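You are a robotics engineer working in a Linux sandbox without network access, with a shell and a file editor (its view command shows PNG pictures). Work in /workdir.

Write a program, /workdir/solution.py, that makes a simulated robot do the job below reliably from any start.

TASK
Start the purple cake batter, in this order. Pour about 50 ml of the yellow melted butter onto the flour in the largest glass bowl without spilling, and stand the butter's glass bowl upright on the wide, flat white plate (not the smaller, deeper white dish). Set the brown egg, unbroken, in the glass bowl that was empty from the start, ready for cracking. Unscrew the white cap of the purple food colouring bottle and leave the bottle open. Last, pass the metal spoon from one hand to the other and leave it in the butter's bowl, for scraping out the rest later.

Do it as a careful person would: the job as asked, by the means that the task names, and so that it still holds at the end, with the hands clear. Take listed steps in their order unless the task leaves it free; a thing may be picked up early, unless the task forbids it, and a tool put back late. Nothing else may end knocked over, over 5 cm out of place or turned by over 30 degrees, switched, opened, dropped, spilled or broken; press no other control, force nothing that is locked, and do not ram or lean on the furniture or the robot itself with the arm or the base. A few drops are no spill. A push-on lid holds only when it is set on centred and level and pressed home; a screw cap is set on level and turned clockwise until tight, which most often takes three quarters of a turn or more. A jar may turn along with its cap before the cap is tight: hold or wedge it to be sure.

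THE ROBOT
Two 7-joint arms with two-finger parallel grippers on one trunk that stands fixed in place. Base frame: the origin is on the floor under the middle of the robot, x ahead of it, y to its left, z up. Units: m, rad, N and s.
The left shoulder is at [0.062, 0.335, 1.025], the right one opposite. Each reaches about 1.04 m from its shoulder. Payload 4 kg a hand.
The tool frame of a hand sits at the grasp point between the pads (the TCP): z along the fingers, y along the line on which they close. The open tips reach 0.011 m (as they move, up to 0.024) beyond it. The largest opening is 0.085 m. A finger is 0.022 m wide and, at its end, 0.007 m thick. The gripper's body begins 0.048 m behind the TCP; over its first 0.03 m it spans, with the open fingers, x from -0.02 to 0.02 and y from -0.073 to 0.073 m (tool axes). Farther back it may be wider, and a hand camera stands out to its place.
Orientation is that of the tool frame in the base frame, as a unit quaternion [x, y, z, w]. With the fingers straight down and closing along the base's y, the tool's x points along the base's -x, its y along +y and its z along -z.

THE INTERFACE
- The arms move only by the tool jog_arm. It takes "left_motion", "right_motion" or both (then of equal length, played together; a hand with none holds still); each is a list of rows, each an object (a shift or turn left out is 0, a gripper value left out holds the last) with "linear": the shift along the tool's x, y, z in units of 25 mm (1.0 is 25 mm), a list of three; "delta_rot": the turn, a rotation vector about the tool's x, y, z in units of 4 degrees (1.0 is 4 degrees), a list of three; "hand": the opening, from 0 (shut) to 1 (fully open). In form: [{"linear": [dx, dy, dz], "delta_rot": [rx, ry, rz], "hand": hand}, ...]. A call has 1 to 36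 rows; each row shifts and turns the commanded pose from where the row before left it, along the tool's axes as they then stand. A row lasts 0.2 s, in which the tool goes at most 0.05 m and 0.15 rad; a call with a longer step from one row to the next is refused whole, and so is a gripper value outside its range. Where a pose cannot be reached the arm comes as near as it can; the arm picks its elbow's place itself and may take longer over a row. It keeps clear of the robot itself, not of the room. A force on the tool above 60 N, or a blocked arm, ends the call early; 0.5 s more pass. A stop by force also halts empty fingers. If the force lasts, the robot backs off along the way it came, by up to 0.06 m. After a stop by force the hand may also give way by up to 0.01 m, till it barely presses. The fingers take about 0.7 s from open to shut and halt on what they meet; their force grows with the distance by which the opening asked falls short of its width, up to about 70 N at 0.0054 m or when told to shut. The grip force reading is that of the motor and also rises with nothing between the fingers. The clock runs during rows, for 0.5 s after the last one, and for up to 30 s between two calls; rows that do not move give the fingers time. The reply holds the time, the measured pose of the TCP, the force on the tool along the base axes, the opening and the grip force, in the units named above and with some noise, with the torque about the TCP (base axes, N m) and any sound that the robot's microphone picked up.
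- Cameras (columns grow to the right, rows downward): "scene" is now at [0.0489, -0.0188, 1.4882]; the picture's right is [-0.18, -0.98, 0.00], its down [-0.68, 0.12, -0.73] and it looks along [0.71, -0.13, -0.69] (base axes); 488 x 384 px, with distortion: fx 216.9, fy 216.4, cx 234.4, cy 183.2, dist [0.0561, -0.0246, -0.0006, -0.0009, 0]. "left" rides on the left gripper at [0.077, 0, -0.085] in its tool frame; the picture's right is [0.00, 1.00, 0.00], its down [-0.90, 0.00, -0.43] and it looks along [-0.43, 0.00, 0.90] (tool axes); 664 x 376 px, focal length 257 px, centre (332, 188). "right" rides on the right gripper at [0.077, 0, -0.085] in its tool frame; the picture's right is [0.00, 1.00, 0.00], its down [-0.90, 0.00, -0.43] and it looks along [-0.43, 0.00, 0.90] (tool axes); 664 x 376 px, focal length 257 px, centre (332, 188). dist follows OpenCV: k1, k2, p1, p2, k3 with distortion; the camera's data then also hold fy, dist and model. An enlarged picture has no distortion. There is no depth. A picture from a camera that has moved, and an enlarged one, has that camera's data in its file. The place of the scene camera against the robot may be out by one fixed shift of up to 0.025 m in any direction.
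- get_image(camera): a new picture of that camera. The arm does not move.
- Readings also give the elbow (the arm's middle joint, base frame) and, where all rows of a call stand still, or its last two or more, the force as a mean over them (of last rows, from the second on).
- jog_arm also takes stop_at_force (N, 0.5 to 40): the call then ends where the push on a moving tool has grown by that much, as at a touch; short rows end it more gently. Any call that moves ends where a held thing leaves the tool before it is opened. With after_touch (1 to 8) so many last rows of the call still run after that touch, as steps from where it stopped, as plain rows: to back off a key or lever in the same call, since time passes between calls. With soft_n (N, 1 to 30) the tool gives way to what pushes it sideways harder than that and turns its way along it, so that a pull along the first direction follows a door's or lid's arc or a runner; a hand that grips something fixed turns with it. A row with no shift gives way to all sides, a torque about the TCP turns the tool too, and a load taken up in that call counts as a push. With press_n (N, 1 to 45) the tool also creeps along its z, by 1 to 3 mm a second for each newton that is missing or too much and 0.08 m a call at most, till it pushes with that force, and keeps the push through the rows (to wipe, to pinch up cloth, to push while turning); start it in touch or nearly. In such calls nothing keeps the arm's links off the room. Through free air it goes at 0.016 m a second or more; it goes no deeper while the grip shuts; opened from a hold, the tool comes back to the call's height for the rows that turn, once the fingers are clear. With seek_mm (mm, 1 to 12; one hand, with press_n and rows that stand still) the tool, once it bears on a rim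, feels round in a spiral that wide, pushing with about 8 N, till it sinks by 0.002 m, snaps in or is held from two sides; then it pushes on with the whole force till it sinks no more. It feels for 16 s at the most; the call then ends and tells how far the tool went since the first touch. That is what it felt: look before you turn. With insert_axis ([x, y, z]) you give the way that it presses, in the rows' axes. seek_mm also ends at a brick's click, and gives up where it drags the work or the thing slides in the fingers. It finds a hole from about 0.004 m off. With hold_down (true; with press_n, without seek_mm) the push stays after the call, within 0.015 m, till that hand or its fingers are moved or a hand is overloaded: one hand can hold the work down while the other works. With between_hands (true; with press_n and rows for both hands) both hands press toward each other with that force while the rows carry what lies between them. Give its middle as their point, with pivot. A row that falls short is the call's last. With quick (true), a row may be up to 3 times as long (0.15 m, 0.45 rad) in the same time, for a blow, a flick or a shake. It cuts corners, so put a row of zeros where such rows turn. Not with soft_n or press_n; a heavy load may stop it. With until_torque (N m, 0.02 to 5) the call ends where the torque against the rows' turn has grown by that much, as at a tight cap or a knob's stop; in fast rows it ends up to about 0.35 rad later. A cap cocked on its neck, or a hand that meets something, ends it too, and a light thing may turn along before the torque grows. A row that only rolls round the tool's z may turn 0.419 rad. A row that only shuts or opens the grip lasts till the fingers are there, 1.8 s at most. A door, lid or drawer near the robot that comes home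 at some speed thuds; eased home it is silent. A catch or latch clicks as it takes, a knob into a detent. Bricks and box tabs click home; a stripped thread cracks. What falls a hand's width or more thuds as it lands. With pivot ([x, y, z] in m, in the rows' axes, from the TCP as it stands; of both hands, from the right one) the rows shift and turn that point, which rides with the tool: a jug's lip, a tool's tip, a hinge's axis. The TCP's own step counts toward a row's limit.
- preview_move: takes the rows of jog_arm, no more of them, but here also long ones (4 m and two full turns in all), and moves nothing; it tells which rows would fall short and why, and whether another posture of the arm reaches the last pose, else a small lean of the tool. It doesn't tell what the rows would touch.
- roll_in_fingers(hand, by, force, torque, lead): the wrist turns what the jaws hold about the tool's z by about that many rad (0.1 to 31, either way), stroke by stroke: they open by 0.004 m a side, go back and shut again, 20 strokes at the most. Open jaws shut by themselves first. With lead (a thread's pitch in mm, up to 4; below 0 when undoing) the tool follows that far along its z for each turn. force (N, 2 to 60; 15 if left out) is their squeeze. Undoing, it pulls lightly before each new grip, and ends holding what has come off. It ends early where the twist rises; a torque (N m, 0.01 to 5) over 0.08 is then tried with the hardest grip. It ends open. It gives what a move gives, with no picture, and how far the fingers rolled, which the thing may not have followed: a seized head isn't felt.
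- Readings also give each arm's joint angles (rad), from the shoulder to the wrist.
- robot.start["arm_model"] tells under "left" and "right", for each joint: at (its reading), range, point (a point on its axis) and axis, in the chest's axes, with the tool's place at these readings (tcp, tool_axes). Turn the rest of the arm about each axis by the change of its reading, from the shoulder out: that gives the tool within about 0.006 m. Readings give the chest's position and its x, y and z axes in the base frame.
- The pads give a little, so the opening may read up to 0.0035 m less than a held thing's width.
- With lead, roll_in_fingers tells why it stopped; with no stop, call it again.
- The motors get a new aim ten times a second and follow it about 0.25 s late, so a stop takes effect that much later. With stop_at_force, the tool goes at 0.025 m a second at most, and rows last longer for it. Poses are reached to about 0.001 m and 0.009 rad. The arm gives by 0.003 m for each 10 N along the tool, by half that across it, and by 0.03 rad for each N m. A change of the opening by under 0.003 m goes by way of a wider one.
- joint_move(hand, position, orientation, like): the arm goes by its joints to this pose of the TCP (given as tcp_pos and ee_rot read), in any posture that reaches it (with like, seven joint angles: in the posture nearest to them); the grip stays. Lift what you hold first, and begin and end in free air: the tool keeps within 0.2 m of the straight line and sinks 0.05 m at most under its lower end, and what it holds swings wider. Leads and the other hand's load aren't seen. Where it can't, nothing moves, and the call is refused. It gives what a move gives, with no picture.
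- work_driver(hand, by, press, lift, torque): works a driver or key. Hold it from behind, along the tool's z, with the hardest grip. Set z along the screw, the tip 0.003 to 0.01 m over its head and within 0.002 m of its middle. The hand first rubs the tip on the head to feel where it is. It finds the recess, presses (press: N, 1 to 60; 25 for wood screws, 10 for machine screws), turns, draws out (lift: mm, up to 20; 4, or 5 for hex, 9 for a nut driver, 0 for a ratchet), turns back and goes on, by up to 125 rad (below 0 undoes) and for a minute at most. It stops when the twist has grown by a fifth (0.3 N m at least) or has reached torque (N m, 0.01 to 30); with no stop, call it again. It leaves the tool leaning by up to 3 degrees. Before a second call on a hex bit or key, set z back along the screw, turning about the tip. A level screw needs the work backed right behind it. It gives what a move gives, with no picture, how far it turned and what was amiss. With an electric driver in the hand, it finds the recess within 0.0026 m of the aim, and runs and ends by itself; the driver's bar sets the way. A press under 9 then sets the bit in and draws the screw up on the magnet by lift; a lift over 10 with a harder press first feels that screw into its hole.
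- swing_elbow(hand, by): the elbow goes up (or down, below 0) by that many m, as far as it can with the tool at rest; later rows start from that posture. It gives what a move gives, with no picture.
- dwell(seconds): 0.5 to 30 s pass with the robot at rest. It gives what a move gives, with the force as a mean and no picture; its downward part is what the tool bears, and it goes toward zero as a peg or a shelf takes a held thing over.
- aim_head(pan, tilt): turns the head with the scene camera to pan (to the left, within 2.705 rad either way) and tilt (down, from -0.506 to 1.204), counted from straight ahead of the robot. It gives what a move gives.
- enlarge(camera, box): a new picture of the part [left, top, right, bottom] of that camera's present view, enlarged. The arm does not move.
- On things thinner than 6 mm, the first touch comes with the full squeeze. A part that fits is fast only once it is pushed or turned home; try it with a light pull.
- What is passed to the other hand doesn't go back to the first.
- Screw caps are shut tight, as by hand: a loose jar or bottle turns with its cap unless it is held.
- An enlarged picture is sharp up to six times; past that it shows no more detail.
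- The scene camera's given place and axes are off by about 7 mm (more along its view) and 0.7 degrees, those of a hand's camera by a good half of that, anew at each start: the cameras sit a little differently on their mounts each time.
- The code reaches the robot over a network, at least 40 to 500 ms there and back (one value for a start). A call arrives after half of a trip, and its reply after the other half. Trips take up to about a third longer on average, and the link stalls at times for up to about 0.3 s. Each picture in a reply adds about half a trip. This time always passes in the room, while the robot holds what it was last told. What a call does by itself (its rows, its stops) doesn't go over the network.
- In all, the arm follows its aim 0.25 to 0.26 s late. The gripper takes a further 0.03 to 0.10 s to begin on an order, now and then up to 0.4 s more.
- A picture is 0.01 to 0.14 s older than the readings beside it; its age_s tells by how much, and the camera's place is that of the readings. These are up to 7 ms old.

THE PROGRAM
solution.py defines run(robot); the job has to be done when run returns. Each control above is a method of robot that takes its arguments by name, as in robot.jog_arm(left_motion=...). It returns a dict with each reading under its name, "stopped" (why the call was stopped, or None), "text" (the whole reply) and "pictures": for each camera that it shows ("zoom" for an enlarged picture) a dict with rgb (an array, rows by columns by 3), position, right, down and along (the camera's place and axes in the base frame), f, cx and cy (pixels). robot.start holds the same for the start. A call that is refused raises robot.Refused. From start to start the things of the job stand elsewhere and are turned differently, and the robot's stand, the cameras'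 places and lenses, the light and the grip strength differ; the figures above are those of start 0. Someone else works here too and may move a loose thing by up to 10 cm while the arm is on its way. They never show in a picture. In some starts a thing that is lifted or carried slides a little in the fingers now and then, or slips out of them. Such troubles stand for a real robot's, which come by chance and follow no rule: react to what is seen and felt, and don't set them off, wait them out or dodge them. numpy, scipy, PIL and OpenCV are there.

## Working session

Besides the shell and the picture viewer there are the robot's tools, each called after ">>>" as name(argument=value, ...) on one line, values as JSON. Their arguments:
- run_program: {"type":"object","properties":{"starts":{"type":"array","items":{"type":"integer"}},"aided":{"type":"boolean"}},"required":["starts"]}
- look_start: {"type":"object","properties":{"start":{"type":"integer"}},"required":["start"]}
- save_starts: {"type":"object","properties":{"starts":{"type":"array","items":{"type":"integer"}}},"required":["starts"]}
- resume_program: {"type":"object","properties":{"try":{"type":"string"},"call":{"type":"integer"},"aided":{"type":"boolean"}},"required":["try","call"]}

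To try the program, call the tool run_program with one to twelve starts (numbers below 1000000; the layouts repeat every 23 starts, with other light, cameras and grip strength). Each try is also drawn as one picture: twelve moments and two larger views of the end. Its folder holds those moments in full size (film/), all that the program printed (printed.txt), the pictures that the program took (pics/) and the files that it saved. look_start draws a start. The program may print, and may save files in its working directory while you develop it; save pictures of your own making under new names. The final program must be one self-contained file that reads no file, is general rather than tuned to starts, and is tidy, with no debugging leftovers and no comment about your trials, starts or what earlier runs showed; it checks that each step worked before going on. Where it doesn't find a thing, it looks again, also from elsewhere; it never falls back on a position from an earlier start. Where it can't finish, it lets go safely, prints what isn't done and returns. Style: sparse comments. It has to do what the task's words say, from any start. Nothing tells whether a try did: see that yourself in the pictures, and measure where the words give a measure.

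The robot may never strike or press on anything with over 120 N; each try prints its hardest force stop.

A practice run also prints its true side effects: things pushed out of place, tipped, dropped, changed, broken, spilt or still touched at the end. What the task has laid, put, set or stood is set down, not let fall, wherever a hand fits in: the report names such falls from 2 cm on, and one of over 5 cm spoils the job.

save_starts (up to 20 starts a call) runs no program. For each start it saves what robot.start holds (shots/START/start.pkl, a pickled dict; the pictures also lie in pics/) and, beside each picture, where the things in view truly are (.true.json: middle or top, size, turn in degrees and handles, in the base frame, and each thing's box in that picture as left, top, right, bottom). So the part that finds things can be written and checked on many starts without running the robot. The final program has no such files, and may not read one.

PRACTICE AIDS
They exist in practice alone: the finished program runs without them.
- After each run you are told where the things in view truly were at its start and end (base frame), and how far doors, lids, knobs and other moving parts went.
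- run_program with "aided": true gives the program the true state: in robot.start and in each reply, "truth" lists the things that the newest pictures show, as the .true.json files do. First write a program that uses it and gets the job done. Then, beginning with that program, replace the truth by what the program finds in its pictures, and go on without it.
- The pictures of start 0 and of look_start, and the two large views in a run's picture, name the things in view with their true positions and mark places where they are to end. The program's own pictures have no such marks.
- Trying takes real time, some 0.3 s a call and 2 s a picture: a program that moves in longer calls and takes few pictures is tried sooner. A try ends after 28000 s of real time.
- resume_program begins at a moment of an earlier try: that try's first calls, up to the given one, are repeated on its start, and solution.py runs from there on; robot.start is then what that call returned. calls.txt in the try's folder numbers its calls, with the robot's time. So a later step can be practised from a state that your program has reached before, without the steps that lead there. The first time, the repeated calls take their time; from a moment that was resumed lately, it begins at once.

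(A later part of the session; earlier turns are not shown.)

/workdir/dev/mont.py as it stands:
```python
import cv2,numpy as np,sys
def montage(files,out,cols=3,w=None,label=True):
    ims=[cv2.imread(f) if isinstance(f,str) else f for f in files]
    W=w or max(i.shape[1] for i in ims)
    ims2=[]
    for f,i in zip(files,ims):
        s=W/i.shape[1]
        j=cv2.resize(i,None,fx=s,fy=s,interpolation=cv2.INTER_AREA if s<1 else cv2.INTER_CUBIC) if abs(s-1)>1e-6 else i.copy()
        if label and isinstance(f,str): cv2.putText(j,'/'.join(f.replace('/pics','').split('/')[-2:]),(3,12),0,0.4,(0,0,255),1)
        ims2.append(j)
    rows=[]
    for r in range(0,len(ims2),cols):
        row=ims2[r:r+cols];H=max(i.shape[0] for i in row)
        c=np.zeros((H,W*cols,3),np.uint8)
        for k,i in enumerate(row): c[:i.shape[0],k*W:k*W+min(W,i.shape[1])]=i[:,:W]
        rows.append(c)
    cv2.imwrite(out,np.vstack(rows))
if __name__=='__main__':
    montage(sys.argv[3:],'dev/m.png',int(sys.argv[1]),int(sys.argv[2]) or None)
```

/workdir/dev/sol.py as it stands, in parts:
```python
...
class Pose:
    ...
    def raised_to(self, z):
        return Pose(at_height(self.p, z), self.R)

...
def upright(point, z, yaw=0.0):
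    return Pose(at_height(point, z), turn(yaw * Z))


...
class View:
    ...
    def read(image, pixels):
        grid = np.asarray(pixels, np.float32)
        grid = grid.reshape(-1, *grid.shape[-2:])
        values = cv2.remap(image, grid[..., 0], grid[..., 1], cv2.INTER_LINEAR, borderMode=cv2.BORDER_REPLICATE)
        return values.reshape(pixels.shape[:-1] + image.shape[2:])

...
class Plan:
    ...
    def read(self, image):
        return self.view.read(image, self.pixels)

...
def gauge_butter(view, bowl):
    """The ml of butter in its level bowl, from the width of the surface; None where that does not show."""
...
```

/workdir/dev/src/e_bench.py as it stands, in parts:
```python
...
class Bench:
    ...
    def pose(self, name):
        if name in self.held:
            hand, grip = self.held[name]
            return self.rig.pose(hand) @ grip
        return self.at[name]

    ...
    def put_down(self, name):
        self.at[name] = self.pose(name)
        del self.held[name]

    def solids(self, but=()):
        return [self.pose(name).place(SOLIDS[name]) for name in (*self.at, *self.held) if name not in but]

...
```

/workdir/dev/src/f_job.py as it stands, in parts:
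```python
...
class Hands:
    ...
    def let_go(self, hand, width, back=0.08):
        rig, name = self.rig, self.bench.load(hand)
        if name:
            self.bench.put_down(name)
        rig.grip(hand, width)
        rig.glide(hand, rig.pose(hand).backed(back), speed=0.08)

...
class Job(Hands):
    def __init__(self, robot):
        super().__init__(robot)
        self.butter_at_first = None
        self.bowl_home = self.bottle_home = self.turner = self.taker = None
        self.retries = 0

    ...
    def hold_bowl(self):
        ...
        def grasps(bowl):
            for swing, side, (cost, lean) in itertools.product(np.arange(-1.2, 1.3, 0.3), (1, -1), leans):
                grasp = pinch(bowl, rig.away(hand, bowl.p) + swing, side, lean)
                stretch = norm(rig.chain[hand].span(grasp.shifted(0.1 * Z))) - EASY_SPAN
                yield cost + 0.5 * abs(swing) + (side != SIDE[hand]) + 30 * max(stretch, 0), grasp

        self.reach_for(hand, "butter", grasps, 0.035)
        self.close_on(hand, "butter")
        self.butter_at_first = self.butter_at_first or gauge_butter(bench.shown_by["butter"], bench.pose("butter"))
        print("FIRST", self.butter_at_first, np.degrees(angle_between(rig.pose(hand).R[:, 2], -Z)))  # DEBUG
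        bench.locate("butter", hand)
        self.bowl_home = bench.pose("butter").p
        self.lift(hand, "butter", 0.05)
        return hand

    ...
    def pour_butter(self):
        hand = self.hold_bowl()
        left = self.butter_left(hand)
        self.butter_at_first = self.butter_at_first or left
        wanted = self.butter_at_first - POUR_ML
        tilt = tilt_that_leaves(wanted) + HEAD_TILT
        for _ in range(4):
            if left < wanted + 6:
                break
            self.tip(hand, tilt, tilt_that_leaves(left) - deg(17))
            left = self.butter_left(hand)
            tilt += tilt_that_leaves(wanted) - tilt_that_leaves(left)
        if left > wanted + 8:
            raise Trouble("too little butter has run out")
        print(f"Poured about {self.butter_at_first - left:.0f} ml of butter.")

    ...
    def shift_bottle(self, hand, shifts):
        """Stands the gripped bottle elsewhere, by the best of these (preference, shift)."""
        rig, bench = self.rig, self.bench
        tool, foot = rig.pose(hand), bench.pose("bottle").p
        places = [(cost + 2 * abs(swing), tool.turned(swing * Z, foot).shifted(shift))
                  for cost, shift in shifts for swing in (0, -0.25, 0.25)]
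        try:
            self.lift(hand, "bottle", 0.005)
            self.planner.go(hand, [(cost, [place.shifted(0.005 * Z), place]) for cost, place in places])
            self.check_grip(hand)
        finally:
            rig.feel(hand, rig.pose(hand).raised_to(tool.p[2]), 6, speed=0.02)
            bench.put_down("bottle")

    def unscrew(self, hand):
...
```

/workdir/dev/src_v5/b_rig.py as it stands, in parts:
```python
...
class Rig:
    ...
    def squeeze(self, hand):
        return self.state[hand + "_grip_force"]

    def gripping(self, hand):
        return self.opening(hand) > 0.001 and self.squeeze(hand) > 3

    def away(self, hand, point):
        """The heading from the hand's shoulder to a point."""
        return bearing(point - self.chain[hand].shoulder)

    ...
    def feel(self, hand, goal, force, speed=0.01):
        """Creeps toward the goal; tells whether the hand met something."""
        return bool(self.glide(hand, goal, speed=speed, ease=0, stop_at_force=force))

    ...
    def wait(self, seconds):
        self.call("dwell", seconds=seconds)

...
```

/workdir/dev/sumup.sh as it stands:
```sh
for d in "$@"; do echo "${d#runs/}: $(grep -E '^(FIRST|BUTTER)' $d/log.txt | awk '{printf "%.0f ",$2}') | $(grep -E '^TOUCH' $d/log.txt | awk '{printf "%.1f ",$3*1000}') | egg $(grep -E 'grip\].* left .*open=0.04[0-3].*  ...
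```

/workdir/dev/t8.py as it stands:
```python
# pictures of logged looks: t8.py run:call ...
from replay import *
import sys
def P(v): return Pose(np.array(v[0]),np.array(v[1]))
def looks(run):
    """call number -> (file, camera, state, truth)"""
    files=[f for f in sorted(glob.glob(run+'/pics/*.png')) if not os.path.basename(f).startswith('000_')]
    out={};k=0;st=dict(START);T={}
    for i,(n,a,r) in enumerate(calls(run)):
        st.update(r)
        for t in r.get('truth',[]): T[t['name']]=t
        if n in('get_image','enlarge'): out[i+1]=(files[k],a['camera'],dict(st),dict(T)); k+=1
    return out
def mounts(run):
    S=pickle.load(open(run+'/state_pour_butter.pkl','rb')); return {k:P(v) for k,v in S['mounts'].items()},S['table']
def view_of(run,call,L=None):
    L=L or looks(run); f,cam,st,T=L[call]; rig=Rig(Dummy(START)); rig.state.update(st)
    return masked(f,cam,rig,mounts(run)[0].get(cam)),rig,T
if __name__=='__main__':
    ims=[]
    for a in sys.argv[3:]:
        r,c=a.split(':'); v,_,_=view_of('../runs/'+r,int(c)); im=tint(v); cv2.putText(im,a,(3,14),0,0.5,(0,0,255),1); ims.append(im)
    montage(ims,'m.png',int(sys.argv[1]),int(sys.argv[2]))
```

```bash
cd /workdir; for d in runs/01[2-9]_* runs/023_*; do [ -f $d/log.txt ] && echo "$(grep -E '^(FIRST|BUTTER)' $d/log.txt | awk '{printf "%.0f ",$2}')"; done | tr '\n' ';'; echo; grep -n "=== pass_spoon" -A42 runs/023_start2317/log.txt | cut -c1-220
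```

```text
80 81 34 ;79 79 33 ;79 79 31 ;79 72 31 ;78 73 29 ;80 80 33 ;79 81 31 ;81 80 33 ;78 75 30 ;80 81 30 ;79 82 29 ;79 78 32 ;81 81 81 30 ;81 81 81 33 ;81 81 81 31 ;79 79 79 29 ;80 83 31 ;79 78 29 ;79 80 31 ;80 80 27 ;79 78 32 ;80 81 31 ;78 78 29 ;81 81 28 ;81 79 33 ;79 80 28 ;81 77 28 ;78 70 29 ;80 80 31 ;80 80 31 ;80 79 31 ;80 79 31 ;81 76 27 ;79 80 27 ;80 72 31 ;80 82 27 ;78 71 30 ;80 79 31 ;79 69 31 ;80 82 31 ;78 75 29 ;80 81 31 ;75 77 26 ;83 79 29 ;80 79 27 ;80 77 ;80 74 33 ;75 79 27 ;81 81 35 ;81 77 31 ;79 75 32 ;76 72 31 ;81 81 31 ;80 70 29 ;81 80 27 ;79 81 29 ;80 78 25 ;79 73 29 ;80 80 31 ;
138:=== pass_spoon t=296.6 call 157 05:25:24
139-[158 grip] t=298.6 left p=[0.4002, 0.6805, 1.1484] q=[-0.944, 0.283, -0.093, 1.222, -0.093, 1.449, 0.559] F=[-0.9, -0.2, -0.4] T=[0.01, 0.02, 0.03] open=0.0348 gf=0.0 stop=None
140-  t=298.6 pic159 note spoon scene True at [0.4576 0.076  0.859 ] yaw 123 tilt 0.0 ERR [0.6 3.  0. ] true [0.457, 0.073, 0.859] yaw 124.0 tilt 0
141-PLAN left 12 7 0.63 1
142-  t=303.6 pic161 note spoon left True at [0.4564 0.0747 0.859 ] yaw 123 tilt 0.0 ERR [-0.6  1.7  0. ] true [0.457, 0.073, 0.859] yaw 124.0 tilt 0
143-TAKE spoon 0.12 True 0.0018 0.01
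144-  t=305.8 pic163 note spoon left True at [0.4706 0.0221 0.859 ] yaw 126 tilt 0.0 ERR [-2.4  4.1  0. ] true [0.473, 0.018, 0.859] yaw 125.0 tilt 13
145-TAKE spoon 0.06 True 0.0547 0.046
146-  t=308.1 pic165 note spoon left True at [ 0.4815 -0.0142  0.859 ] yaw 125 tilt 0.0 ERR [-2.5  0.8  0. ] true [0.484, -0.015, 0.859] yaw 125.0 tilt 14
147-PLAN left 12 7 0.63 1
148-  t=310.1 pic167 note spoon left True at [ 0.4843 -0.0164  0.859 ] yaw 127 tilt 0.0 ERR [ 0.3 -1.4  0. ] true [0.484, -0.015, 0.859] yaw 125.0 tilt 14
149-TAKE spoon 0.12 True 0.0034 0.03
150-  t=312.4 pic169 note spoon left True at [ 0.4817 -0.0126  0.859 ] yaw 127 tilt 0.0 ERR [-2.3  2.4  0. ] true [0.484, -0.015, 0.859] yaw 125.0 tilt 14
151-TAKE spoon 0.06 True 0.0046 0.002
152-[171 jog] t=317.1 left p=[0.4762, -0.0041, 0.8777] q=[0.37, 0.761, -0.55, 1.414, 0.419, 1.091, -0.068] F=[-0.3, 0.0, -0.1] T=[0.02, 0.0, 0.02] open=0.0348 gf=0.0 stop=None
153-  t=317.1 pic172 note spoon left True at [ 0.4814 -0.0126  0.859 ] yaw 127 tilt 0.0 ERR [-2.6  2.4  0. ] true [0.484, -0.015, 0.859] yaw 125.0 tilt 14
154-[173 grip] t=319.1 left p=[0.4761, -0.0045, 0.8782] q=[0.37, 0.761, -0.553, 1.412, 0.421, 1.093, -0.059] F=[0.0, 0.4, 0.4] T=[0.0, -0.01, -0.01] open=0.0064 gf=60.0 stop=None
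155-[175 grip] t=321.7 right p=[0.3985, -0.6793, 1.151] q=[-0.986, 0.286, -0.162, 1.208, -0.058, 1.464, 0.532] F=[0.5, 0.9, 0.9] T=[0.01, 0.03, -0.01] open=0.0452 gf=0.1 stop=None
156-PLAN left 24 5 0.81 3
157-[177 grip] t=326.2 right p=[0.3986, -0.6793, 1.151] q=[-0.986, 0.286, -0.162, 1.208, -0.058, 1.464, 0.532] F=[0.0, -0.2, -0.1] T=[-0.02, 0.03, -0.01] open=0.0452 gf=0.1 stop=None
158-  t=326.2 pic178 note spoon scene True at [ 0.4401 -0.0018  0.9433] yaw 90 tilt 23.9 ERR [-0.9 -1.8  2.3] true [0.441, 0.0, 0.941] yaw 88.0 tilt 28
159-PLAN right 2 2 0.0 1
160-  t=330.5 pic180 note spoon scene True at [0.4401 0.0001 0.9426] yaw 90 tilt 24.0 ERR [-0.9 -0.9  1.6] true [0.441, 0.001, 0.941] yaw 88.0 tilt 28
161-TAKE spoon 0.1 True 0.002 0.002
162-  t=332.5 pic182 note spoon scene True at [ 0.4401 -0.0009  0.9428] yaw 90 tilt 23.8 ERR [-0.9 -0.9  1.8] true [0.441, 0.0, 0.941] yaw 88.0 tilt 28
163-TAKE spoon 0.06 True 0.0011 0.003
164-[184 jog] t=337.2 right p=[0.4407, -0.0708, 0.9675] q=[-0.552, 0.812, -0.665, 2.053, -1.143, 0.906, 1.019] F=[0.9, 0.1, -0.4] T=[-0.02, 0.04, 0.01] open=0.0452 gf=0.0 stop=None
165-  t=337.2 pic185 note spoon scene True at [ 0.4401 -0.0003  0.9413] yaw 90 tilt 23.3 ERR [-0.9 -0.3  0.3] true [0.441, 0.0, 0.941] yaw 88.0 tilt 28
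166-[186 grip] t=340.0 right p=[0.4412, -0.071, 0.967] q=[-0.543, 0.792, -0.66, 2.051, -1.136, 0.897, 0.998] F=[-0.2, -2.7, -1.2] T=[-0.75, -0.01, 0.06] open=0.004 gf=57.1 stop=None
167-[187 grip] t=342.0 left p=[0.4414, 0.0218, 0.9566] q=[-0.227, 0.616, -1.04, 1.749, 0.272, 0.784, 0.761] F=[0.4, 0.1, -0.1] T=[0.0, -0.04, 0.02] open=0.0348 gf=0.1 stop=None
168-PLAN left 1 1 0.0 1
169-=== leave_spoon t=348.0 call 189 05:27:06
170-  t=348.0 pic190 note spoon scene True at [0.4416 0.008  0.9465] yaw 87 tilt 22.3 ERR [ 0.6  5.  -0.5] true [0.441, 0.003, 0.947] yaw 90.0 tilt 22
171-  t=348.0 pic191 note butter scene False true [0.529, -0.202, 0.885] yaw -103.0 tilt 0
172-PLAN right 13 12 0.19 3
173-  t=353.1 pic193 note spoon scene True at [ 0.5027 -0.2455  0.9867] yaw 60 tilt 29.9 ERR [ 1.7  3.5 -0.3] true [0.501, -0.249, 0.987] yaw 63.0 tilt 30
174-  t=353.1 pic194 note butter right True at [ 0.5295 -0.2032  0.8855] yaw 0 tilt 0.0 ERR [ 0.5 -1.2  0.5] true [0.529, -0.202, 0.885] yaw -103.0 tilt 0
175-PUT spoon 0.0024822087303816506 0.005671682514551384
176-[196 jog] t=359.2 right p=[0.4716, -0.3119, 0.9524] q=[-1.007, 0.656, -0.45, 2.108, -1.068, 1.012, 0.99] F=[-0.2, -0.9, -0.3] T=[-0.04, -0.01, 0.01] open=0.0034 gf=57.5 stop=None
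177-[197 jog] t=361.9 right p=[0.4711, -0.3108, 0.9393] q=[-1.004, 0.693, -0.449, 2.117, -1.079, 0.988, 1.033] F=[1.1, -0.1, 0.7] T=[0.03, -0.04, 0.03] open=0.0034 gf=56.7 stop=stopped in row 10 (right hand): the force o
178-TOUCH True -0.0017000660568845527 stopped in row 10 (right hand): the force on the tool changed by as much as was asked; the commanded pose now lies on the row's line, as far along as the tool got
179-  t=361.9 pic198 note butter scene True at [ 0.5297 -0.2026  0.8855] yaw 0 tilt 0.0 ERR [0.7 0.4 0.5] true [0.529, -0.203, 0.885] yaw -103.0 tilt 1
180-[199 grip] t=363.9 right p=[0.471, -0.3119, 0.9394] q=[-1.005, 0.693, -0.447, 2.115, -1.077, 0.99, 1.031] F=[0.1, 1.0, -0.5] T=[-0.03, 0.05, 0.0] open=0.0448 gf=0.1 stop=None
```

```bash
cd /workdir/dev; python3 - <<'E'
def sub(f,a,b,n=1):
    s=open(f).read(); assert s.count(a)==n,(f,a,s.count(a)); open(f,'w').write(s.replace(a,b))
sub('src/b_rig.py','''    def gripping(self, hand):
''','''    def gripping(self, hand):
        """Whether the fingers hold something; their force lapses for a moment where it slides."""
        for _ in range(2):
            if self.squeeze(hand) <= 3:
                self.wait(0.8)
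''')
sub('src/f_job.py','''            rig.feel(hand, rig.pose(hand).raised_to(tool.p[2]), 6, speed=0.02)
            bench.put_down("bottle")
''','''            rig.feel(hand, rig.pose(hand).raised_to(tool.p[2] - 0.006), 3, speed=0.009)
            bench.put_on_table("bottle")
''')
sub('src/f_job.py','''                    bench.put_down(name)
                    bench.at[name] = upright(bench.at[name].p, bench.table)
''','''                    bench.put_on_table(name)
''')
sub('src/e_bench.py','''    def solids(self''','''    def put_on_table(self, name):
        self.put_down(name)
        self.at[name] = upright(self.at[name].p, self.table)

    def solids(self''')
sub('src/f_job.py','self.butter_at_first = None','self.butter_at_first = 0')
sub('src/f_job.py','''        self.butter_at_first = self.butter_at_first or gauge_butter(bench.shown_by["butter"], bench.pose("butter"))
''','''        standing = gauge_butter(bench.shown_by["butter"], bench.pose("butter"))
        self.butter_at_first = max(self.butter_at_first, standing or 0)
''')
sub('src/f_job.py','self.butter_at_first = self.butter_at_first or left','self.butter_at_first = max(self.butter_at_first, left)')
E
python3 build.py e0.py; python3 mock.py 17 19; sed -n '/def take_cap_off/,/# The spoon/p' src/f_job.py
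```

```text
built 1930 lines
17 None sim 254 cpu 5 swings 1 near 0.170 ('right', 94) r0.91 r0.55 r0.73 r0.06 r0.05 l0.0 l0.06 l0.15 l0.36 l0.52 r-3.2 r4.74 r0.73 l0.56 l0.08 l0.63 l0.69 r0.0 l0.0 r0.24 r0.05  []
19 None sim 264 cpu 6 swings 3 near 0.128 ('left', 134) r0.58 r0.44 r2.3 r0.22 r0.05 l0.0 l0.06 l0.06 l0.84 l0.0 r-3.2 r4.57 r0.5 l2.5S l0.0 l1.04 r0.0 l0.0 r0.19 r0.06  []
    def take_cap_off(self):
        """One hand holds the bottle, within the other's reach from straight above."""
        rig, bench = self.rig, self.bench
        self.find("bottle", "scene")
        self.turner = self.nearer("bottle")
        self.hold_bottle(OTHER[self.turner])
        bottle = bench.pose("bottle").p
        self.bottle_home = bottle if self.bottle_home is None else self.bottle_home
        beyond = norm((bottle - rig.chain[self.turner].shoulder)[:2]) - UPRIGHT_REACH
        if beyond > 0:
            away = rig.away(self.turner, bottle)
            self.shift_bottle(OTHER[self.turner], [(abs(a), -(beyond + 0.015) / np.cos(a) * heading(away + a))
                                                   for a in (0, -0.4, 0.4, -0.8, 0.8)])
        self.unscrew(self.turner)

    def open_bottle(self):
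        rig, bench = self.rig, self.bench
        for hand in HANDS:
            if not bench.load(hand):
                self.planner.park(hand)
        if "cap" not in bench.held and (self.bottle_home is None or not self.bottle_is_open()):
            self.take_cap_off()
        if "cap" in bench.held:
            self.lay_cap(self.turner)
        holder = OTHER[self.turner]
        if 0.025 < norm(self.bottle_home - bench.pose("bottle").p) < 0.2 and self.retries < TRIES - 1:
            if not rig.gripping(holder):
                self.hold_bottle(holder)
            self.shift_bottle(holder, [(0, self.bottle_home - bench.pose("bottle").p)])
        if rig.gripping(holder):
            self.let_go(holder, 0.07)
            self.planner.park(holder)
        if not self.bottle_is_open():
            raise Trouble("the cap is still on the bottle")

    # The spoon
```

```bash
cd /workdir; python3 dev/mont.py 4 500 $(for s in 2319 2320 2317 15 13 2302 2307 2308 2316 2321 2322 2309; do ls runs/023_start$s/film/11_*; done); ls runs/023_start2319/film
```

```text
00_0s.png
01_16s.png
02_41s.png
03_83s.png
04_101s.png
05_121s.png
06_142s.png
07_169s.png
08_200s.png
09_250s.png
10_306s.png
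11_343s.png
```

View /workdir/dev/m.png

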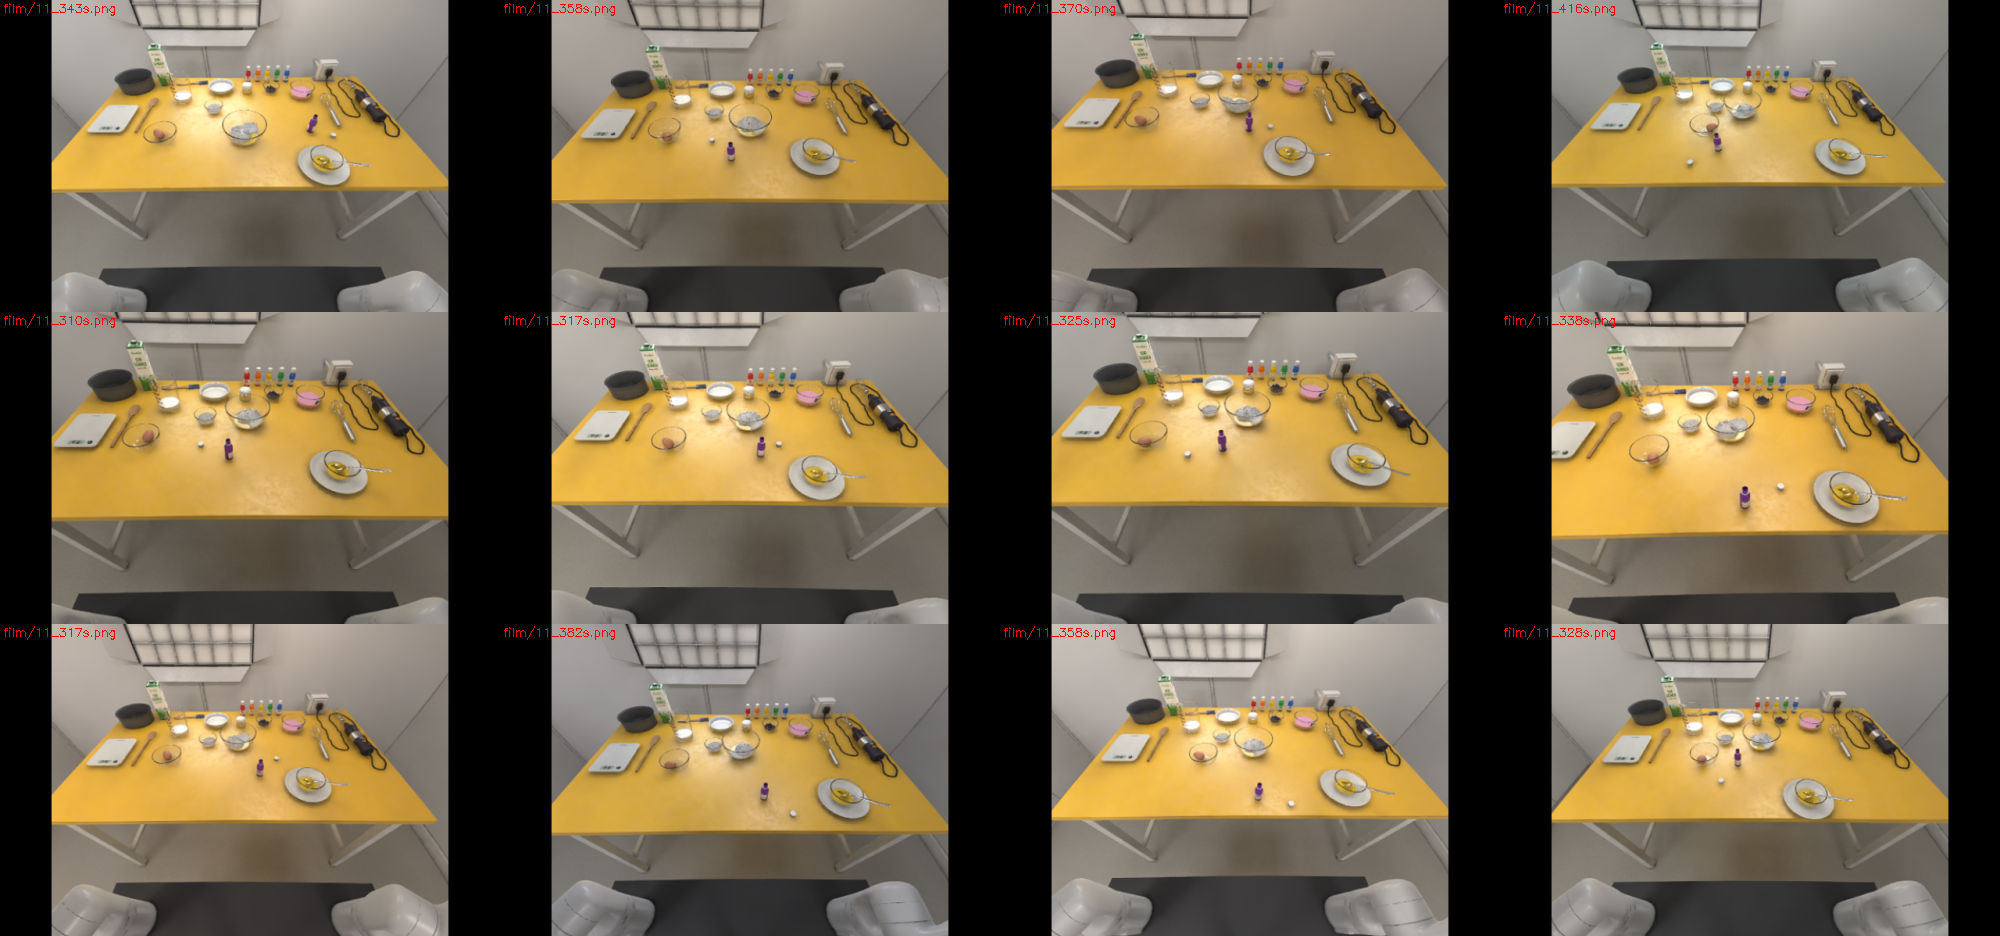

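>>> run_program(starts=[4617,9217,4620,20,4619,4614,4601,4611,4604,4610,4612,4618], aided=true)

```text
start 4617: the program ran to its end; ended at 314 s after 176 calls; force stops 0; side effects: none; picture: runs/024_start4617/film.png
truly, at the start (base frame, m): glass butter bowl middle [0.801, -0.311, 0.878], turned -107.0 degrees; large glass mixing bowl middle [0.87, 0.006, 0.895], turned -158.0 degrees; side plate middle [0.528, -0.201, 0.86], turned 75.0 degrees; egg middle [0.451, 0.343, 0.878], turned -156.0 degrees; spare glass bowl middle [0.715, 0.43, 0.88], turned -71.0 degrees; food colouring bottle middle [0.694, -0.046, 0.898], turned 84.0 degrees; spoon middle [0.457, 0.073, 0.859], turned 124.0 degrees
truly, at the end (base frame, m): glass butter bowl middle [0.528, -0.202, 0.885], turned -98.0 degrees; large glass mixing bowl middle [0.87, 0.006, 0.895], turned -158.0 degrees; side plate middle [0.528, -0.201, 0.86], turned 75.0 degrees; egg middle [0.739, 0.449, 0.878], turned -153.0 degrees; spare glass bowl middle [0.715, 0.43, 0.88], turned -71.0 degrees; food colouring bottle middle [0.695, -0.047, 0.898], turned 84.0 degrees; spoon middle [0.501, -0.245, 0.907], turned 63.0 degrees
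truly, parts that move: kitchen scale tare button slides from 0 (shut) to 2 (open) mm: -0 at the start, -0 to -0 on the way, -0 at the end; fast button slides from 0 (shut) to 3 (open) mm: -0 at the start, -0 to -0 on the way, -0 at the end; slow button slides from 0 (shut) to 3 (open) mm: -0 at the start, -0 to -0 on the way, -0 at the end; kitchen timer dial turns from 0 (shut) to 355 (open) degrees: 0 at the start, 0 to 0 on the way, 0 at the end

start 9217: the program ran to its end; ended at 316 s after 175 calls; force stops 0; side effects: none; picture: runs/024_start9217/film.png
truly, at the start (base frame, m): glass butter bowl middle [0.801, -0.311, 0.878], turned -107.0 degrees; large glass mixing bowl middle [0.87, 0.006, 0.895], turned -158.0 degrees; side plate middle [0.528, -0.201, 0.86], turned 75.0 degrees; egg middle [0.451, 0.343, 0.878], turned -156.0 degrees; spare glass bowl middle [0.715, 0.43, 0.88], turned -71.0 degrees; food colouring bottle middle [0.694, -0.046, 0.898], turned 84.0 degrees; spoon middle [0.457, 0.073, 0.859], turned 124.0 degrees
truly, at the end (base frame, m): glass butter bowl middle [0.53, -0.202, 0.885], turned -99.0 degrees; large glass mixing bowl middle [0.87, 0.006, 0.895], turned -158.0 degrees; side plate middle [0.528, -0.201, 0.86], turned 75.0 degrees; egg middle [0.686, 0.418, 0.878], turned -165.0 degrees; spare glass bowl middle [0.715, 0.43, 0.88], turned -71.0 degrees; food colouring bottle middle [0.695, -0.048, 0.898], turned 84.0 degrees; spoon middle [0.504, -0.244, 0.907], turned 61.0 degrees
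truly, parts that move: kitchen scale tare button slides from 0 (shut) to 2 (open) mm: -0 at the start, -0 to -0 on the way, -0 at the end; fast button slides from 0 (shut) to 3 (open) mm: -0 at the start, -0 to -0 on the way, -0 at the end; slow button slides from 0 (shut) to 3 (open) mm: -0 at the start, -0 to -0 on the way, -0 at the end; kitchen timer dial turns from 0 (shut) to 355 (open) degrees: 0 at the start, 0 to 0 on the way, 0 at the end

start 4620: the program ran to its end; ended at 346 s after 172 calls; force stops 0; side effects: none; picture: runs/024_start4620/film.png
truly, at the start (base frame, m): glass butter bowl middle [0.781, -0.302, 0.878], turned -75.0 degrees; large glass mixing bowl middle [0.723, -0.031, 0.895], turned 12.0 degrees; side plate middle [0.542, -0.301, 0.86], turned 179.0 degrees; egg middle [0.458, 0.317, 0.878], turned 17.0 degrees; spare glass bowl middle [0.672, 0.359, 0.88], turned 1.0 degrees; food colouring bottle middle [0.539, 0.053, 0.898], turned -166.0 degrees; spoon middle [0.401, -0.073, 0.859], turned -55.0 degrees; bottle cap middle [0.539, 0.053, 0.941], turned -166.0 degrees
truly, at the end (base frame, m): glass butter bowl middle [0.543, -0.303, 0.885], turned -62.0 degrees; large glass mixing bowl middle [0.723, -0.031, 0.895], turned 12.0 degrees; side plate middle [0.542, -0.301, 0.86], turned 179.0 degrees; egg middle [0.651, 0.335, 0.878], turned 1.0 degrees; spare glass bowl middle [0.672, 0.359, 0.88], turned 1.0 degrees; food colouring bottle middle [0.539, 0.054, 0.898], turned -168.0 degrees; spoon middle [0.516, -0.345, 0.907], turned 62.0 degrees
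truly, parts that move: kitchen scale tare button slides from 0 (shut) to 2 (open) mm: -0 at the start, -0 to -0 on the way, -0 at the end; fast button slides from 0 (shut) to 3 (open) mm: -0 at the start, -0 to -0 on the way, -0 at the end; slow button slides from 0 (shut) to 3 (open) mm: -0 at the start, -0 to -0 on the way, -0 at the end; kitchen timer dial turns from 0 (shut) to 355 (open) degrees: 0 at the start, 0 to 0 on the way, 0 at the end

start 20: the program ran to its end; ended at 329 s after 173 calls; force stops 0; side effects: none; picture: runs/024_start20/film.png
truly, at the start (base frame, m): glass butter bowl middle [0.781, -0.302, 0.878], turned -75.0 degrees; large glass mixing bowl middle [0.723, -0.031, 0.895], turned 12.0 degrees; side plate middle [0.542, -0.301, 0.86], turned 179.0 degrees; egg middle [0.458, 0.317, 0.878], turned 17.0 degrees; spare glass bowl middle [0.672, 0.359, 0.88], turned 1.0 degrees; food colouring bottle middle [0.539, 0.053, 0.898], turned -166.0 degrees; spoon middle [0.401, -0.073, 0.859], turned -55.0 degrees; bottle cap middle [0.539, 0.053, 0.941], turned -166.0 degrees
truly, at the end (base frame, m): glass butter bowl middle [0.543, -0.303, 0.885], turned -64.0 degrees; large glass mixing bowl middle [0.723, -0.031, 0.895], turned 12.0 degrees; side plate middle [0.542, -0.301, 0.86], turned 179.0 degrees; egg middle [0.701, 0.35, 0.877], turned 60.0 degrees; spare glass bowl middle [0.673, 0.359, 0.88], turned 1.0 degrees; food colouring bottle middle [0.536, 0.054, 0.898], turned -167.0 degrees; spoon middle [0.515, -0.345, 0.908], turned 62.0 degrees
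truly, parts that move: kitchen scale tare button slides from 0 (shut) to 2 (open) mm: -0 at the start, -0 to -0 on the way, -0 at the end; kitchen timer dial turns from 0 (shut) to 355 (open) degrees: 0 at the start, 0 to 0 on the way, 0 at the end; fast button slides from 0 (shut) to 3 (open) mm: -0 at the start, -0 to -0 on the way, -0 at the end; slow button slides from 0 (shut) to 3 (open) mm: -0 at the start, -0 to -0 on the way, -0 at the end

start 4619: the program ran to its end; ended at 311 s after 174 calls; force stops 0; side effects: none; picture: runs/024_start4619/film.png
truly, at the start (base frame, m): glass butter bowl middle [0.845, -0.31, 0.878], turned -173.0 degrees; large glass mixing bowl middle [0.67, -0.013, 0.895], turned 87.0 degrees; side plate middle [0.497, -0.334, 0.86], turned -12.0 degrees; egg middle [0.456, 0.417, 0.878], turned 79.0 degrees; spare glass bowl middle [0.652, 0.366, 0.88], turned 76.0 degrees; food colouring bottle middle [0.713, -0.341, 0.898], turned 59.0 degrees; spoon middle [0.464, 0.072, 0.859], turned -128.0 degrees
truly, at the end (base frame, m): glass butter bowl middle [0.499, -0.334, 0.885], turned -136.0 degrees; large glass mixing bowl middle [0.67, -0.013, 0.895], turned 87.0 degrees; side plate middle [0.497, -0.334, 0.86], turned -12.0 degrees; egg middle [0.678, 0.383, 0.877], turned 101.0 degrees; spare glass bowl middle [0.653, 0.366, 0.88], turned 76.0 degrees; food colouring bottle middle [0.697, -0.343, 0.898], turned 56.0 degrees; spoon middle [0.475, -0.377, 0.907], turned 62.0 degrees; bottle cap middle [0.648, -0.521, 0.858], turned -2.0 degrees
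truly, parts that move: kitchen scale tare button slides from 0 (shut) to 2 (open) mm: -0 at the start, -0 to -0 on the way, -0 at the end; fast button slides from 0 (shut) to 3 (open) mm: -0 at the start, -0 to -0 on the way, -0 at the end; slow button slides from 0 (shut) to 3 (open) mm: -0 at the start, -0 to -0 on the way, -0 at the end; kitchen timer dial turns from 0 (shut) to 355 (open) degrees: 0 at the start, 0 to 0 on the way, 0 at the end

start 4614: the program ran to its end; ended at 340 s after 169 calls; force stops 0; side effects: none; picture: runs/024_start4614/film.png
truly, at the start (base frame, m): glass butter bowl middle [0.751, -0.334, 0.878], turned 14.0 degrees; large glass mixing bowl middle [0.842, -0.073, 0.895], turned 177.0 degrees; side plate middle [0.461, -0.438, 0.86], turned -111.0 degrees; egg middle [0.426, -0.024, 0.878], turned 72.0 degrees; spare glass bowl middle [0.625, 0.301, 0.88], turned 6.0 degrees; food colouring bottle middle [0.653, -0.151, 0.898], turned -20.0 degrees; spoon middle [0.545, 0.055, 0.859], turned 119.0 degrees; bottle cap middle [0.653, -0.151, 0.941], turned -20.0 degrees
truly, at the end (base frame, m): glass butter bowl middle [0.462, -0.44, 0.885], turned -19.0 degrees; large glass mixing bowl middle [0.842, -0.073, 0.895], turned 177.0 degrees; side plate middle [0.461, -0.438, 0.86], turned -111.0 degrees; egg middle [0.653, 0.288, 0.878], turned 52.0 degrees; spare glass bowl middle [0.625, 0.301, 0.88], turned 6.0 degrees; food colouring bottle middle [0.653, -0.151, 0.898], turned -20.0 degrees; spoon middle [0.425, -0.474, 0.907], turned 47.0 degrees
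truly, parts that move: kitchen scale tare button slides from 0 (shut) to 2 (open) mm: -0 at the start, -0 to -0 on the way, -0 at the end; fast button slides from 0 (shut) to 3 (open) mm: -0 at the start, -0 to -0 on the way, -0 at the end; slow button slides from 0 (shut) to 3 (open) mm: -0 at the start, -0 to -0 on the way, -0 at the end; kitchen timer dial turns from 0 (shut) to 355 (open) degrees: 0 at the start, 0 to 0 on the way, 0 at the end

start 4601: the program ran to its end; ended at 345 s after 173 calls; force stops 0; side effects: none; picture: runs/024_start4601/film.png
truly, at the start (base frame, m): glass butter bowl middle [0.733, -0.361, 0.878], turned 156.0 degrees; large glass mixing bowl middle [0.8, 0.001, 0.895], turned -90.0 degrees; side plate middle [0.499, -0.426, 0.86], turned -15.0 degrees; egg middle [0.551, 0.297, 0.878], turned -4.0 degrees; spare glass bowl middle [0.745, 0.395, 0.88], turned -94.0 degrees; food colouring bottle middle [0.649, 0.06, 0.898], turned -39.0 degrees; spoon middle [0.419, -0.093, 0.859], turned -3.0 degrees; bottle cap middle [0.649, 0.06, 0.941], turned -39.0 degrees
truly, at the end (base frame, m): glass butter bowl middle [0.499, -0.425, 0.885], turned -176.0 degrees; large glass mixing bowl middle [0.8, 0.001, 0.895], turned -90.0 degrees; side plate middle [0.499, -0.426, 0.86], turned -15.0 degrees; egg middle [0.776, 0.394, 0.877], turned -10.0 degrees; spare glass bowl middle [0.746, 0.395, 0.88], turned -94.0 degrees; food colouring bottle middle [0.635, 0.069, 0.898], turned -36.0 degrees; spoon middle [0.455, -0.45, 0.907], turned 34.0 degrees
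truly, parts that move: kitchen scale tare button slides from 0 (shut) to 2 (open) mm: -0 at the start, -0 to -0 on the way, -0 at the end; fast button slides from 0 (shut) to 3 (open) mm: -0 at the start, -0 to -0 on the way, -0 at the end; slow button slides from 0 (shut) to 3 (open) mm: -0 at the start, -0 to -0 on the way, -0 at the end; kitchen timer dial turns from 0 (shut) to 355 (open) degrees: 0 at the start, 0 to 0 on the way, 0 at the end

start 4611: the program ran to its end; ended at 335 s after 176 calls; force stops 0; side effects: none; picture: runs/024_start4611/film.png
truly, at the start (base frame, m): glass butter bowl middle [0.708, -0.327, 0.878], turned -1.0 degrees; large glass mixing bowl middle [0.827, -0.104, 0.895], turned 13.0 degrees; side plate middle [0.517, -0.344, 0.86], turned 88.0 degrees; egg middle [0.401, 0.113, 0.878], turned -27.0 degrees; spare glass bowl middle [0.632, 0.375, 0.88], turned 24.0 degrees; food colouring bottle middle [0.642, -0.132, 0.898], turned -32.0 degrees; spoon middle [0.561, -0.002, 0.859], turned -92.0 degrees; bottle cap middle [0.642, -0.132, 0.941], turned -32.0 degrees
truly, at the end (base frame, m): glass butter bowl middle [0.519, -0.345, 0.885], turned -3.0 degrees; large glass mixing bowl middle [0.827, -0.104, 0.895], turned 13.0 degrees; side plate middle [0.517, -0.344, 0.86], turned 88.0 degrees; egg middle [0.659, 0.36, 0.877], turned -45.0 degrees; spare glass bowl middle [0.633, 0.375, 0.88], turned 25.0 degrees; food colouring bottle middle [0.641, -0.133, 0.898], turned -33.0 degrees; spoon middle [0.495, -0.389, 0.907], turned 64.0 degrees
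truly, parts that move: kitchen scale tare button slides from 0 (shut) to 2 (open) mm: -0 at the start, -0 to -0 on the way, -0 at the end; fast button slides from 0 (shut) to 3 (open) mm: -0 at the start, -0 to -0 on the way, -0 at the end; slow button slides from 0 (shut) to 3 (open) mm: -0 at the start, -0 to -0 on the way, -0 at the end; kitchen timer dial turns from 0 (shut) to 355 (open) degrees: 0 at the start, 0 to 0 on the way, 0 at the end

start 4604: the program ran to its end; ended at 318 s after 177 calls; force stops 0; side effects: none; picture: runs/024_start4604/film.png
truly, at the start (base frame, m): glass butter bowl middle [0.688, -0.314, 0.878], turned 53.0 degrees; large glass mixing bowl middle [0.72, -0.079, 0.895], turned 84.0 degrees; side plate middle [0.44, -0.371, 0.86], turned -169.0 degrees; egg middle [0.328, 0.066, 0.878], turned 102.0 degrees; spare glass bowl middle [0.608, 0.333, 0.88], turned 4.0 degrees; food colouring bottle middle [0.574, -0.13, 0.898], turned -41.0 degrees; spoon middle [0.479, -0.022, 0.859], turned 112.0 degrees; bottle cap middle [0.574, -0.13, 0.941], turned -41.0 degrees; glass sugar bowl middle [0.786, 0.103, 0.872], turned -90.0 degrees
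truly, at the end (base frame, m): glass butter bowl middle [0.443, -0.371, 0.885], turned 78.0 degrees; large glass mixing bowl middle [0.72, -0.079, 0.895], turned 84.0 degrees; side plate middle [0.44, -0.371, 0.86], turned -169.0 degrees; egg middle [0.623, 0.306, 0.878], turned 67.0 degrees; spare glass bowl middle [0.608, 0.332, 0.88], turned 4.0 degrees; food colouring bottle middle [0.576, -0.13, 0.898], turned -36.0 degrees; spoon middle [0.416, -0.413, 0.907], turned 62.0 degrees; kitchen scale middle [0.705, 0.61, 0.859], turned -90.0 degrees
truly, parts that move: kitchen scale tare button slides from 0 (shut) to 2 (open) mm: -0 at the start, -0 to -0 on the way, -0 at the end; fast button slides from 0 (shut) to 3 (open) mm: -0 at the start, -0 to -0 on the way, -0 at the end; slow button slides from 0 (shut) to 3 (open) mm: -0 at the start, -0 to -0 on the way, -0 at the end; kitchen timer dial turns from 0 (shut) to 355 (open) degrees: 0 at the start, 0 to 0 on the way, 0 at the end

start 4610: the program ran to its end; ended at 308 s after 171 calls; force stops 0; side effects: none; picture: runs/024_start4610/film.png
truly, at the start (base frame, m): glass butter bowl middle [0.774, -0.332, 0.878], turned 90.0 degrees; large glass mixing bowl middle [0.809, -0.143, 0.895], turned 91.0 degrees; side plate middle [0.453, -0.474, 0.86], turned 14.0 degrees; egg middle [0.473, 0.269, 0.878], turned -67.0 degrees; spare glass bowl middle [0.681, 0.363, 0.88], turned -29.0 degrees; food colouring bottle middle [0.656, -0.212, 0.898], turned -144.0 degrees; spoon middle [0.546, 0.013, 0.859], turned 150.0 degrees; bottle cap middle [0.656, -0.212, 0.941], turned -144.0 degrees
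truly, at the end (base frame, m): glass butter bowl middle [0.455, -0.475, 0.885], turned 90.0 degrees; large glass mixing bowl middle [0.809, -0.143, 0.895], turned 91.0 degrees; side plate middle [0.453, -0.474, 0.86], turned 14.0 degrees; egg middle [0.674, 0.333, 0.877], turned -36.0 degrees; spare glass bowl middle [0.681, 0.362, 0.88], turned -29.0 degrees; food colouring bottle middle [0.656, -0.216, 0.898], turned -145.0 degrees; spoon middle [0.419, -0.51, 0.907], turned 48.0 degrees
truly, parts that move: kitchen scale tare button slides from 0 (shut) to 2 (open) mm: -0 at the start, -0 to -0 on the way, -0 at the end; fast button slides from 0 (shut) to 3 (open) mm: -0 at the start, -0 to -0 on the way, -0 at the end; slow button slides from 0 (shut) to 3 (open) mm: -0 at the start, -0 to -0 on the way, -0 at the end; kitchen timer dial turns from 0 (shut) to 355 (open) degrees: 0 at the start, 0 to 0 on the way, 0 at the end

start 4612: the program ran to its end; ended at 313 s after 169 calls; force stops 0; side effects: none; picture: runs/024_start4612/film.png
truly, at the start (base frame, m): glass butter bowl middle [0.747, -0.361, 0.878], turned 51.0 degrees; large glass mixing bowl middle [0.779, -0.102, 0.895], turned -66.0 degrees; side plate middle [0.504, -0.388, 0.86], turned -116.0 degrees; egg middle [0.472, 0.241, 0.878], turned 71.0 degrees; spare glass bowl middle [0.653, 0.185, 0.88], turned -136.0 degrees; food colouring bottle middle [0.541, -0.041, 0.898], turned -48.0 degrees; spoon middle [0.437, 0.123, 0.859], turned 141.0 degrees; bottle cap middle [0.541, -0.041, 0.941], turned -48.0 degrees
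truly, at the end (base frame, m): glass butter bowl middle [0.505, -0.389, 0.885], turned 42.0 degrees; large glass mixing bowl middle [0.779, -0.102, 0.895], turned -66.0 degrees; side plate middle [0.504, -0.388, 0.86], turned -116.0 degrees; egg middle [0.655, 0.155, 0.877], turned 34.0 degrees; spare glass bowl middle [0.653, 0.185, 0.88], turned -136.0 degrees; food colouring bottle middle [0.54, -0.042, 0.898], turned -46.0 degrees; spoon middle [0.48, -0.432, 0.907], turned 63.0 degrees
truly, parts that move: kitchen scale tare button slides from 0 (shut) to 2 (open) mm: -0 at the start, -0 to -0 on the way, -0 at the end; fast button slides from 0 (shut) to 3 (open) mm: -0 at the start, -0 to -0 on the way, -0 at the end; slow button slides from 0 (shut) to 3 (open) mm: -0 at the start, -0 to -0 on the way, -0 at the end; kitchen timer dial turns from 0 (shut) to 355 (open) degrees: 0 at the start, 0 to 0 on the way, 0 at the end

start 4618: the program ran to its end; ended at 334 s after 172 calls; force stops 0; side effects: none; picture: runs/024_start4618/film.png
truly, at the start (base frame, m): glass butter bowl middle [0.698, -0.314, 0.878], turned 86.0 degrees; large glass mixing bowl middle [0.813, -0.074, 0.895], turned 141.0 degrees; side plate middle [0.437, -0.411, 0.86], turned -169.0 degrees; egg middle [0.588, 0.32, 0.878], turned -139.0 degrees; spare glass bowl middle [0.757, 0.362, 0.88], turned 100.0 degrees; food colouring bottle middle [0.458, -0.23, 0.898], turned 130.0 degrees; spoon middle [0.56, 0.066, 0.859], turned 99.0 degrees; bottle cap middle [0.458, -0.23, 0.941], turned 130.0 degrees
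truly, at the end (base frame, m): glass butter bowl middle [0.438, -0.413, 0.885], turned 87.0 degrees; large glass mixing bowl middle [0.813, -0.074, 0.895], turned 141.0 degrees; side plate middle [0.437, -0.411, 0.86], turned -169.0 degrees; egg middle [0.772, 0.389, 0.878], turned -170.0 degrees; spare glass bowl middle [0.757, 0.362, 0.88], turned 101.0 degrees; food colouring bottle middle [0.456, -0.229, 0.898], turned 127.0 degrees; spoon middle [0.401, -0.447, 0.907], turned 49.0 degrees
truly, parts that move: kitchen scale tare button slides from 0 (shut) to 2 (open) mm: -0 at the start, -0 to -0 on the way, -0 at the end; fast button slides from 0 (shut) to 3 (open) mm: -0 at the start, -0 to -0 on the way, -0 at the end; slow button slides from 0 (shut) to 3 (open) mm: -0 at the start, -0 to -0 on the way, -0 at the end; kitchen timer dial turns from 0 (shut) to 355 (open) degrees: 0 at the start, 0 to 0 on the way, 0 at the end
```

```bash
cd /workdir; bash dev/sumup.sh runs/024_*; cd dev; python3 t12.py ../runs/024_*
```

```text
024_start20: 80 81 29  | -0.7 0.6 -0.4 -5.3  | egg 4.7 15.6 | All done.; | unseen: butter/scene  | big:  
024_start4601: 81 82 33  | -0.7 0.4 -0.5 -3.4  | egg 21.1 | All done.; | unseen: plate/right empty/scene  | big:  
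024_start4604: 81 71 31  | 3.1 -0.4 -0.6 -4.0  | egg 6.1 16.3 | All done.; | unseen: empty/scene  | big:  
024_start4610: 79 80 32  | 0.0 0.4 -0.4 -2.2  | egg 22.3 | All done.; | unseen: empty/scene  | big:  
024_start4611: 81 82 32  | 0.2 0.6 -0.5 -3.7  | egg 16.8 | All done.; | unseen: butter/scene  | big:  
024_start4612: 79 73 30  | -1.0 0.6 -0.4 -2.5  | egg 20.3 | All done.; | unseen: butter/scene  | big:  
024_start4614: 80 79 30  | -0.1 0.4 -0.4 -3.3  | egg 21.9 | All done.; | unseen:  | big:  
024_start4617: 81 78 33  | 0.4 0.6 -0.4 -5.3  | egg 7.0 15.6 | All done.; | unseen: plate/right butter/scene  | big: spoon@0.1:0.0061  
024_start4618: 79 80 31  | -0.2 0.3 -0.4 -3.5  | egg 26.3 | All done.; | unseen: empty/scene  | big:  
024_start4619: 80 80 31  | 0.1 0.4 -0.4 -1.9  | egg 13.0 | All done.; | unseen: plate/right butter/scene  | big:  
024_start4620: 79 80 29  | -1.1 0.5 -0.3 -4.1  | egg 7.2 16.9 | All done.; | unseen: butter/scene  | big:  
024_start9217: 79 78 31  | -0.6 0.9 -0.3 -1.8  | egg 8.5 | All done.; | unseen: butter/scene  | big: spoon@0.1:0.0063  
024_start20 held 81 | held 29 | r 31/31 | end 35/33
024_start4601 held 82 | held 33 | r 30/29 | end 36/33
024_start4604 held 71 | held 31 | r 29/29 | end 33/33
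024_start4610 held 80 | held 32 | r 31/32 | end 38/35
024_start4611 held 82 | held 32 | r 31/31 | end 36/34
024_start4612 held 73 | held 30 | r 30/30 | end 32/31
024_start4614 held 79 | held 30 | r 29/28 | end 33/31
024_start4617 held 78 | held 33 | r 32/32 | end 39/38
024_start4618 held 80 | held 31 | r 29/29 | end 33/33
024_start4619 held 80 | held 31 | r 31/31 | end 38/36
024_start4620 held 80 | held 29 | r 30/30 | end 37/35
024_start9217 held 78 | held 31 | r 29/29 | end 37/35
```

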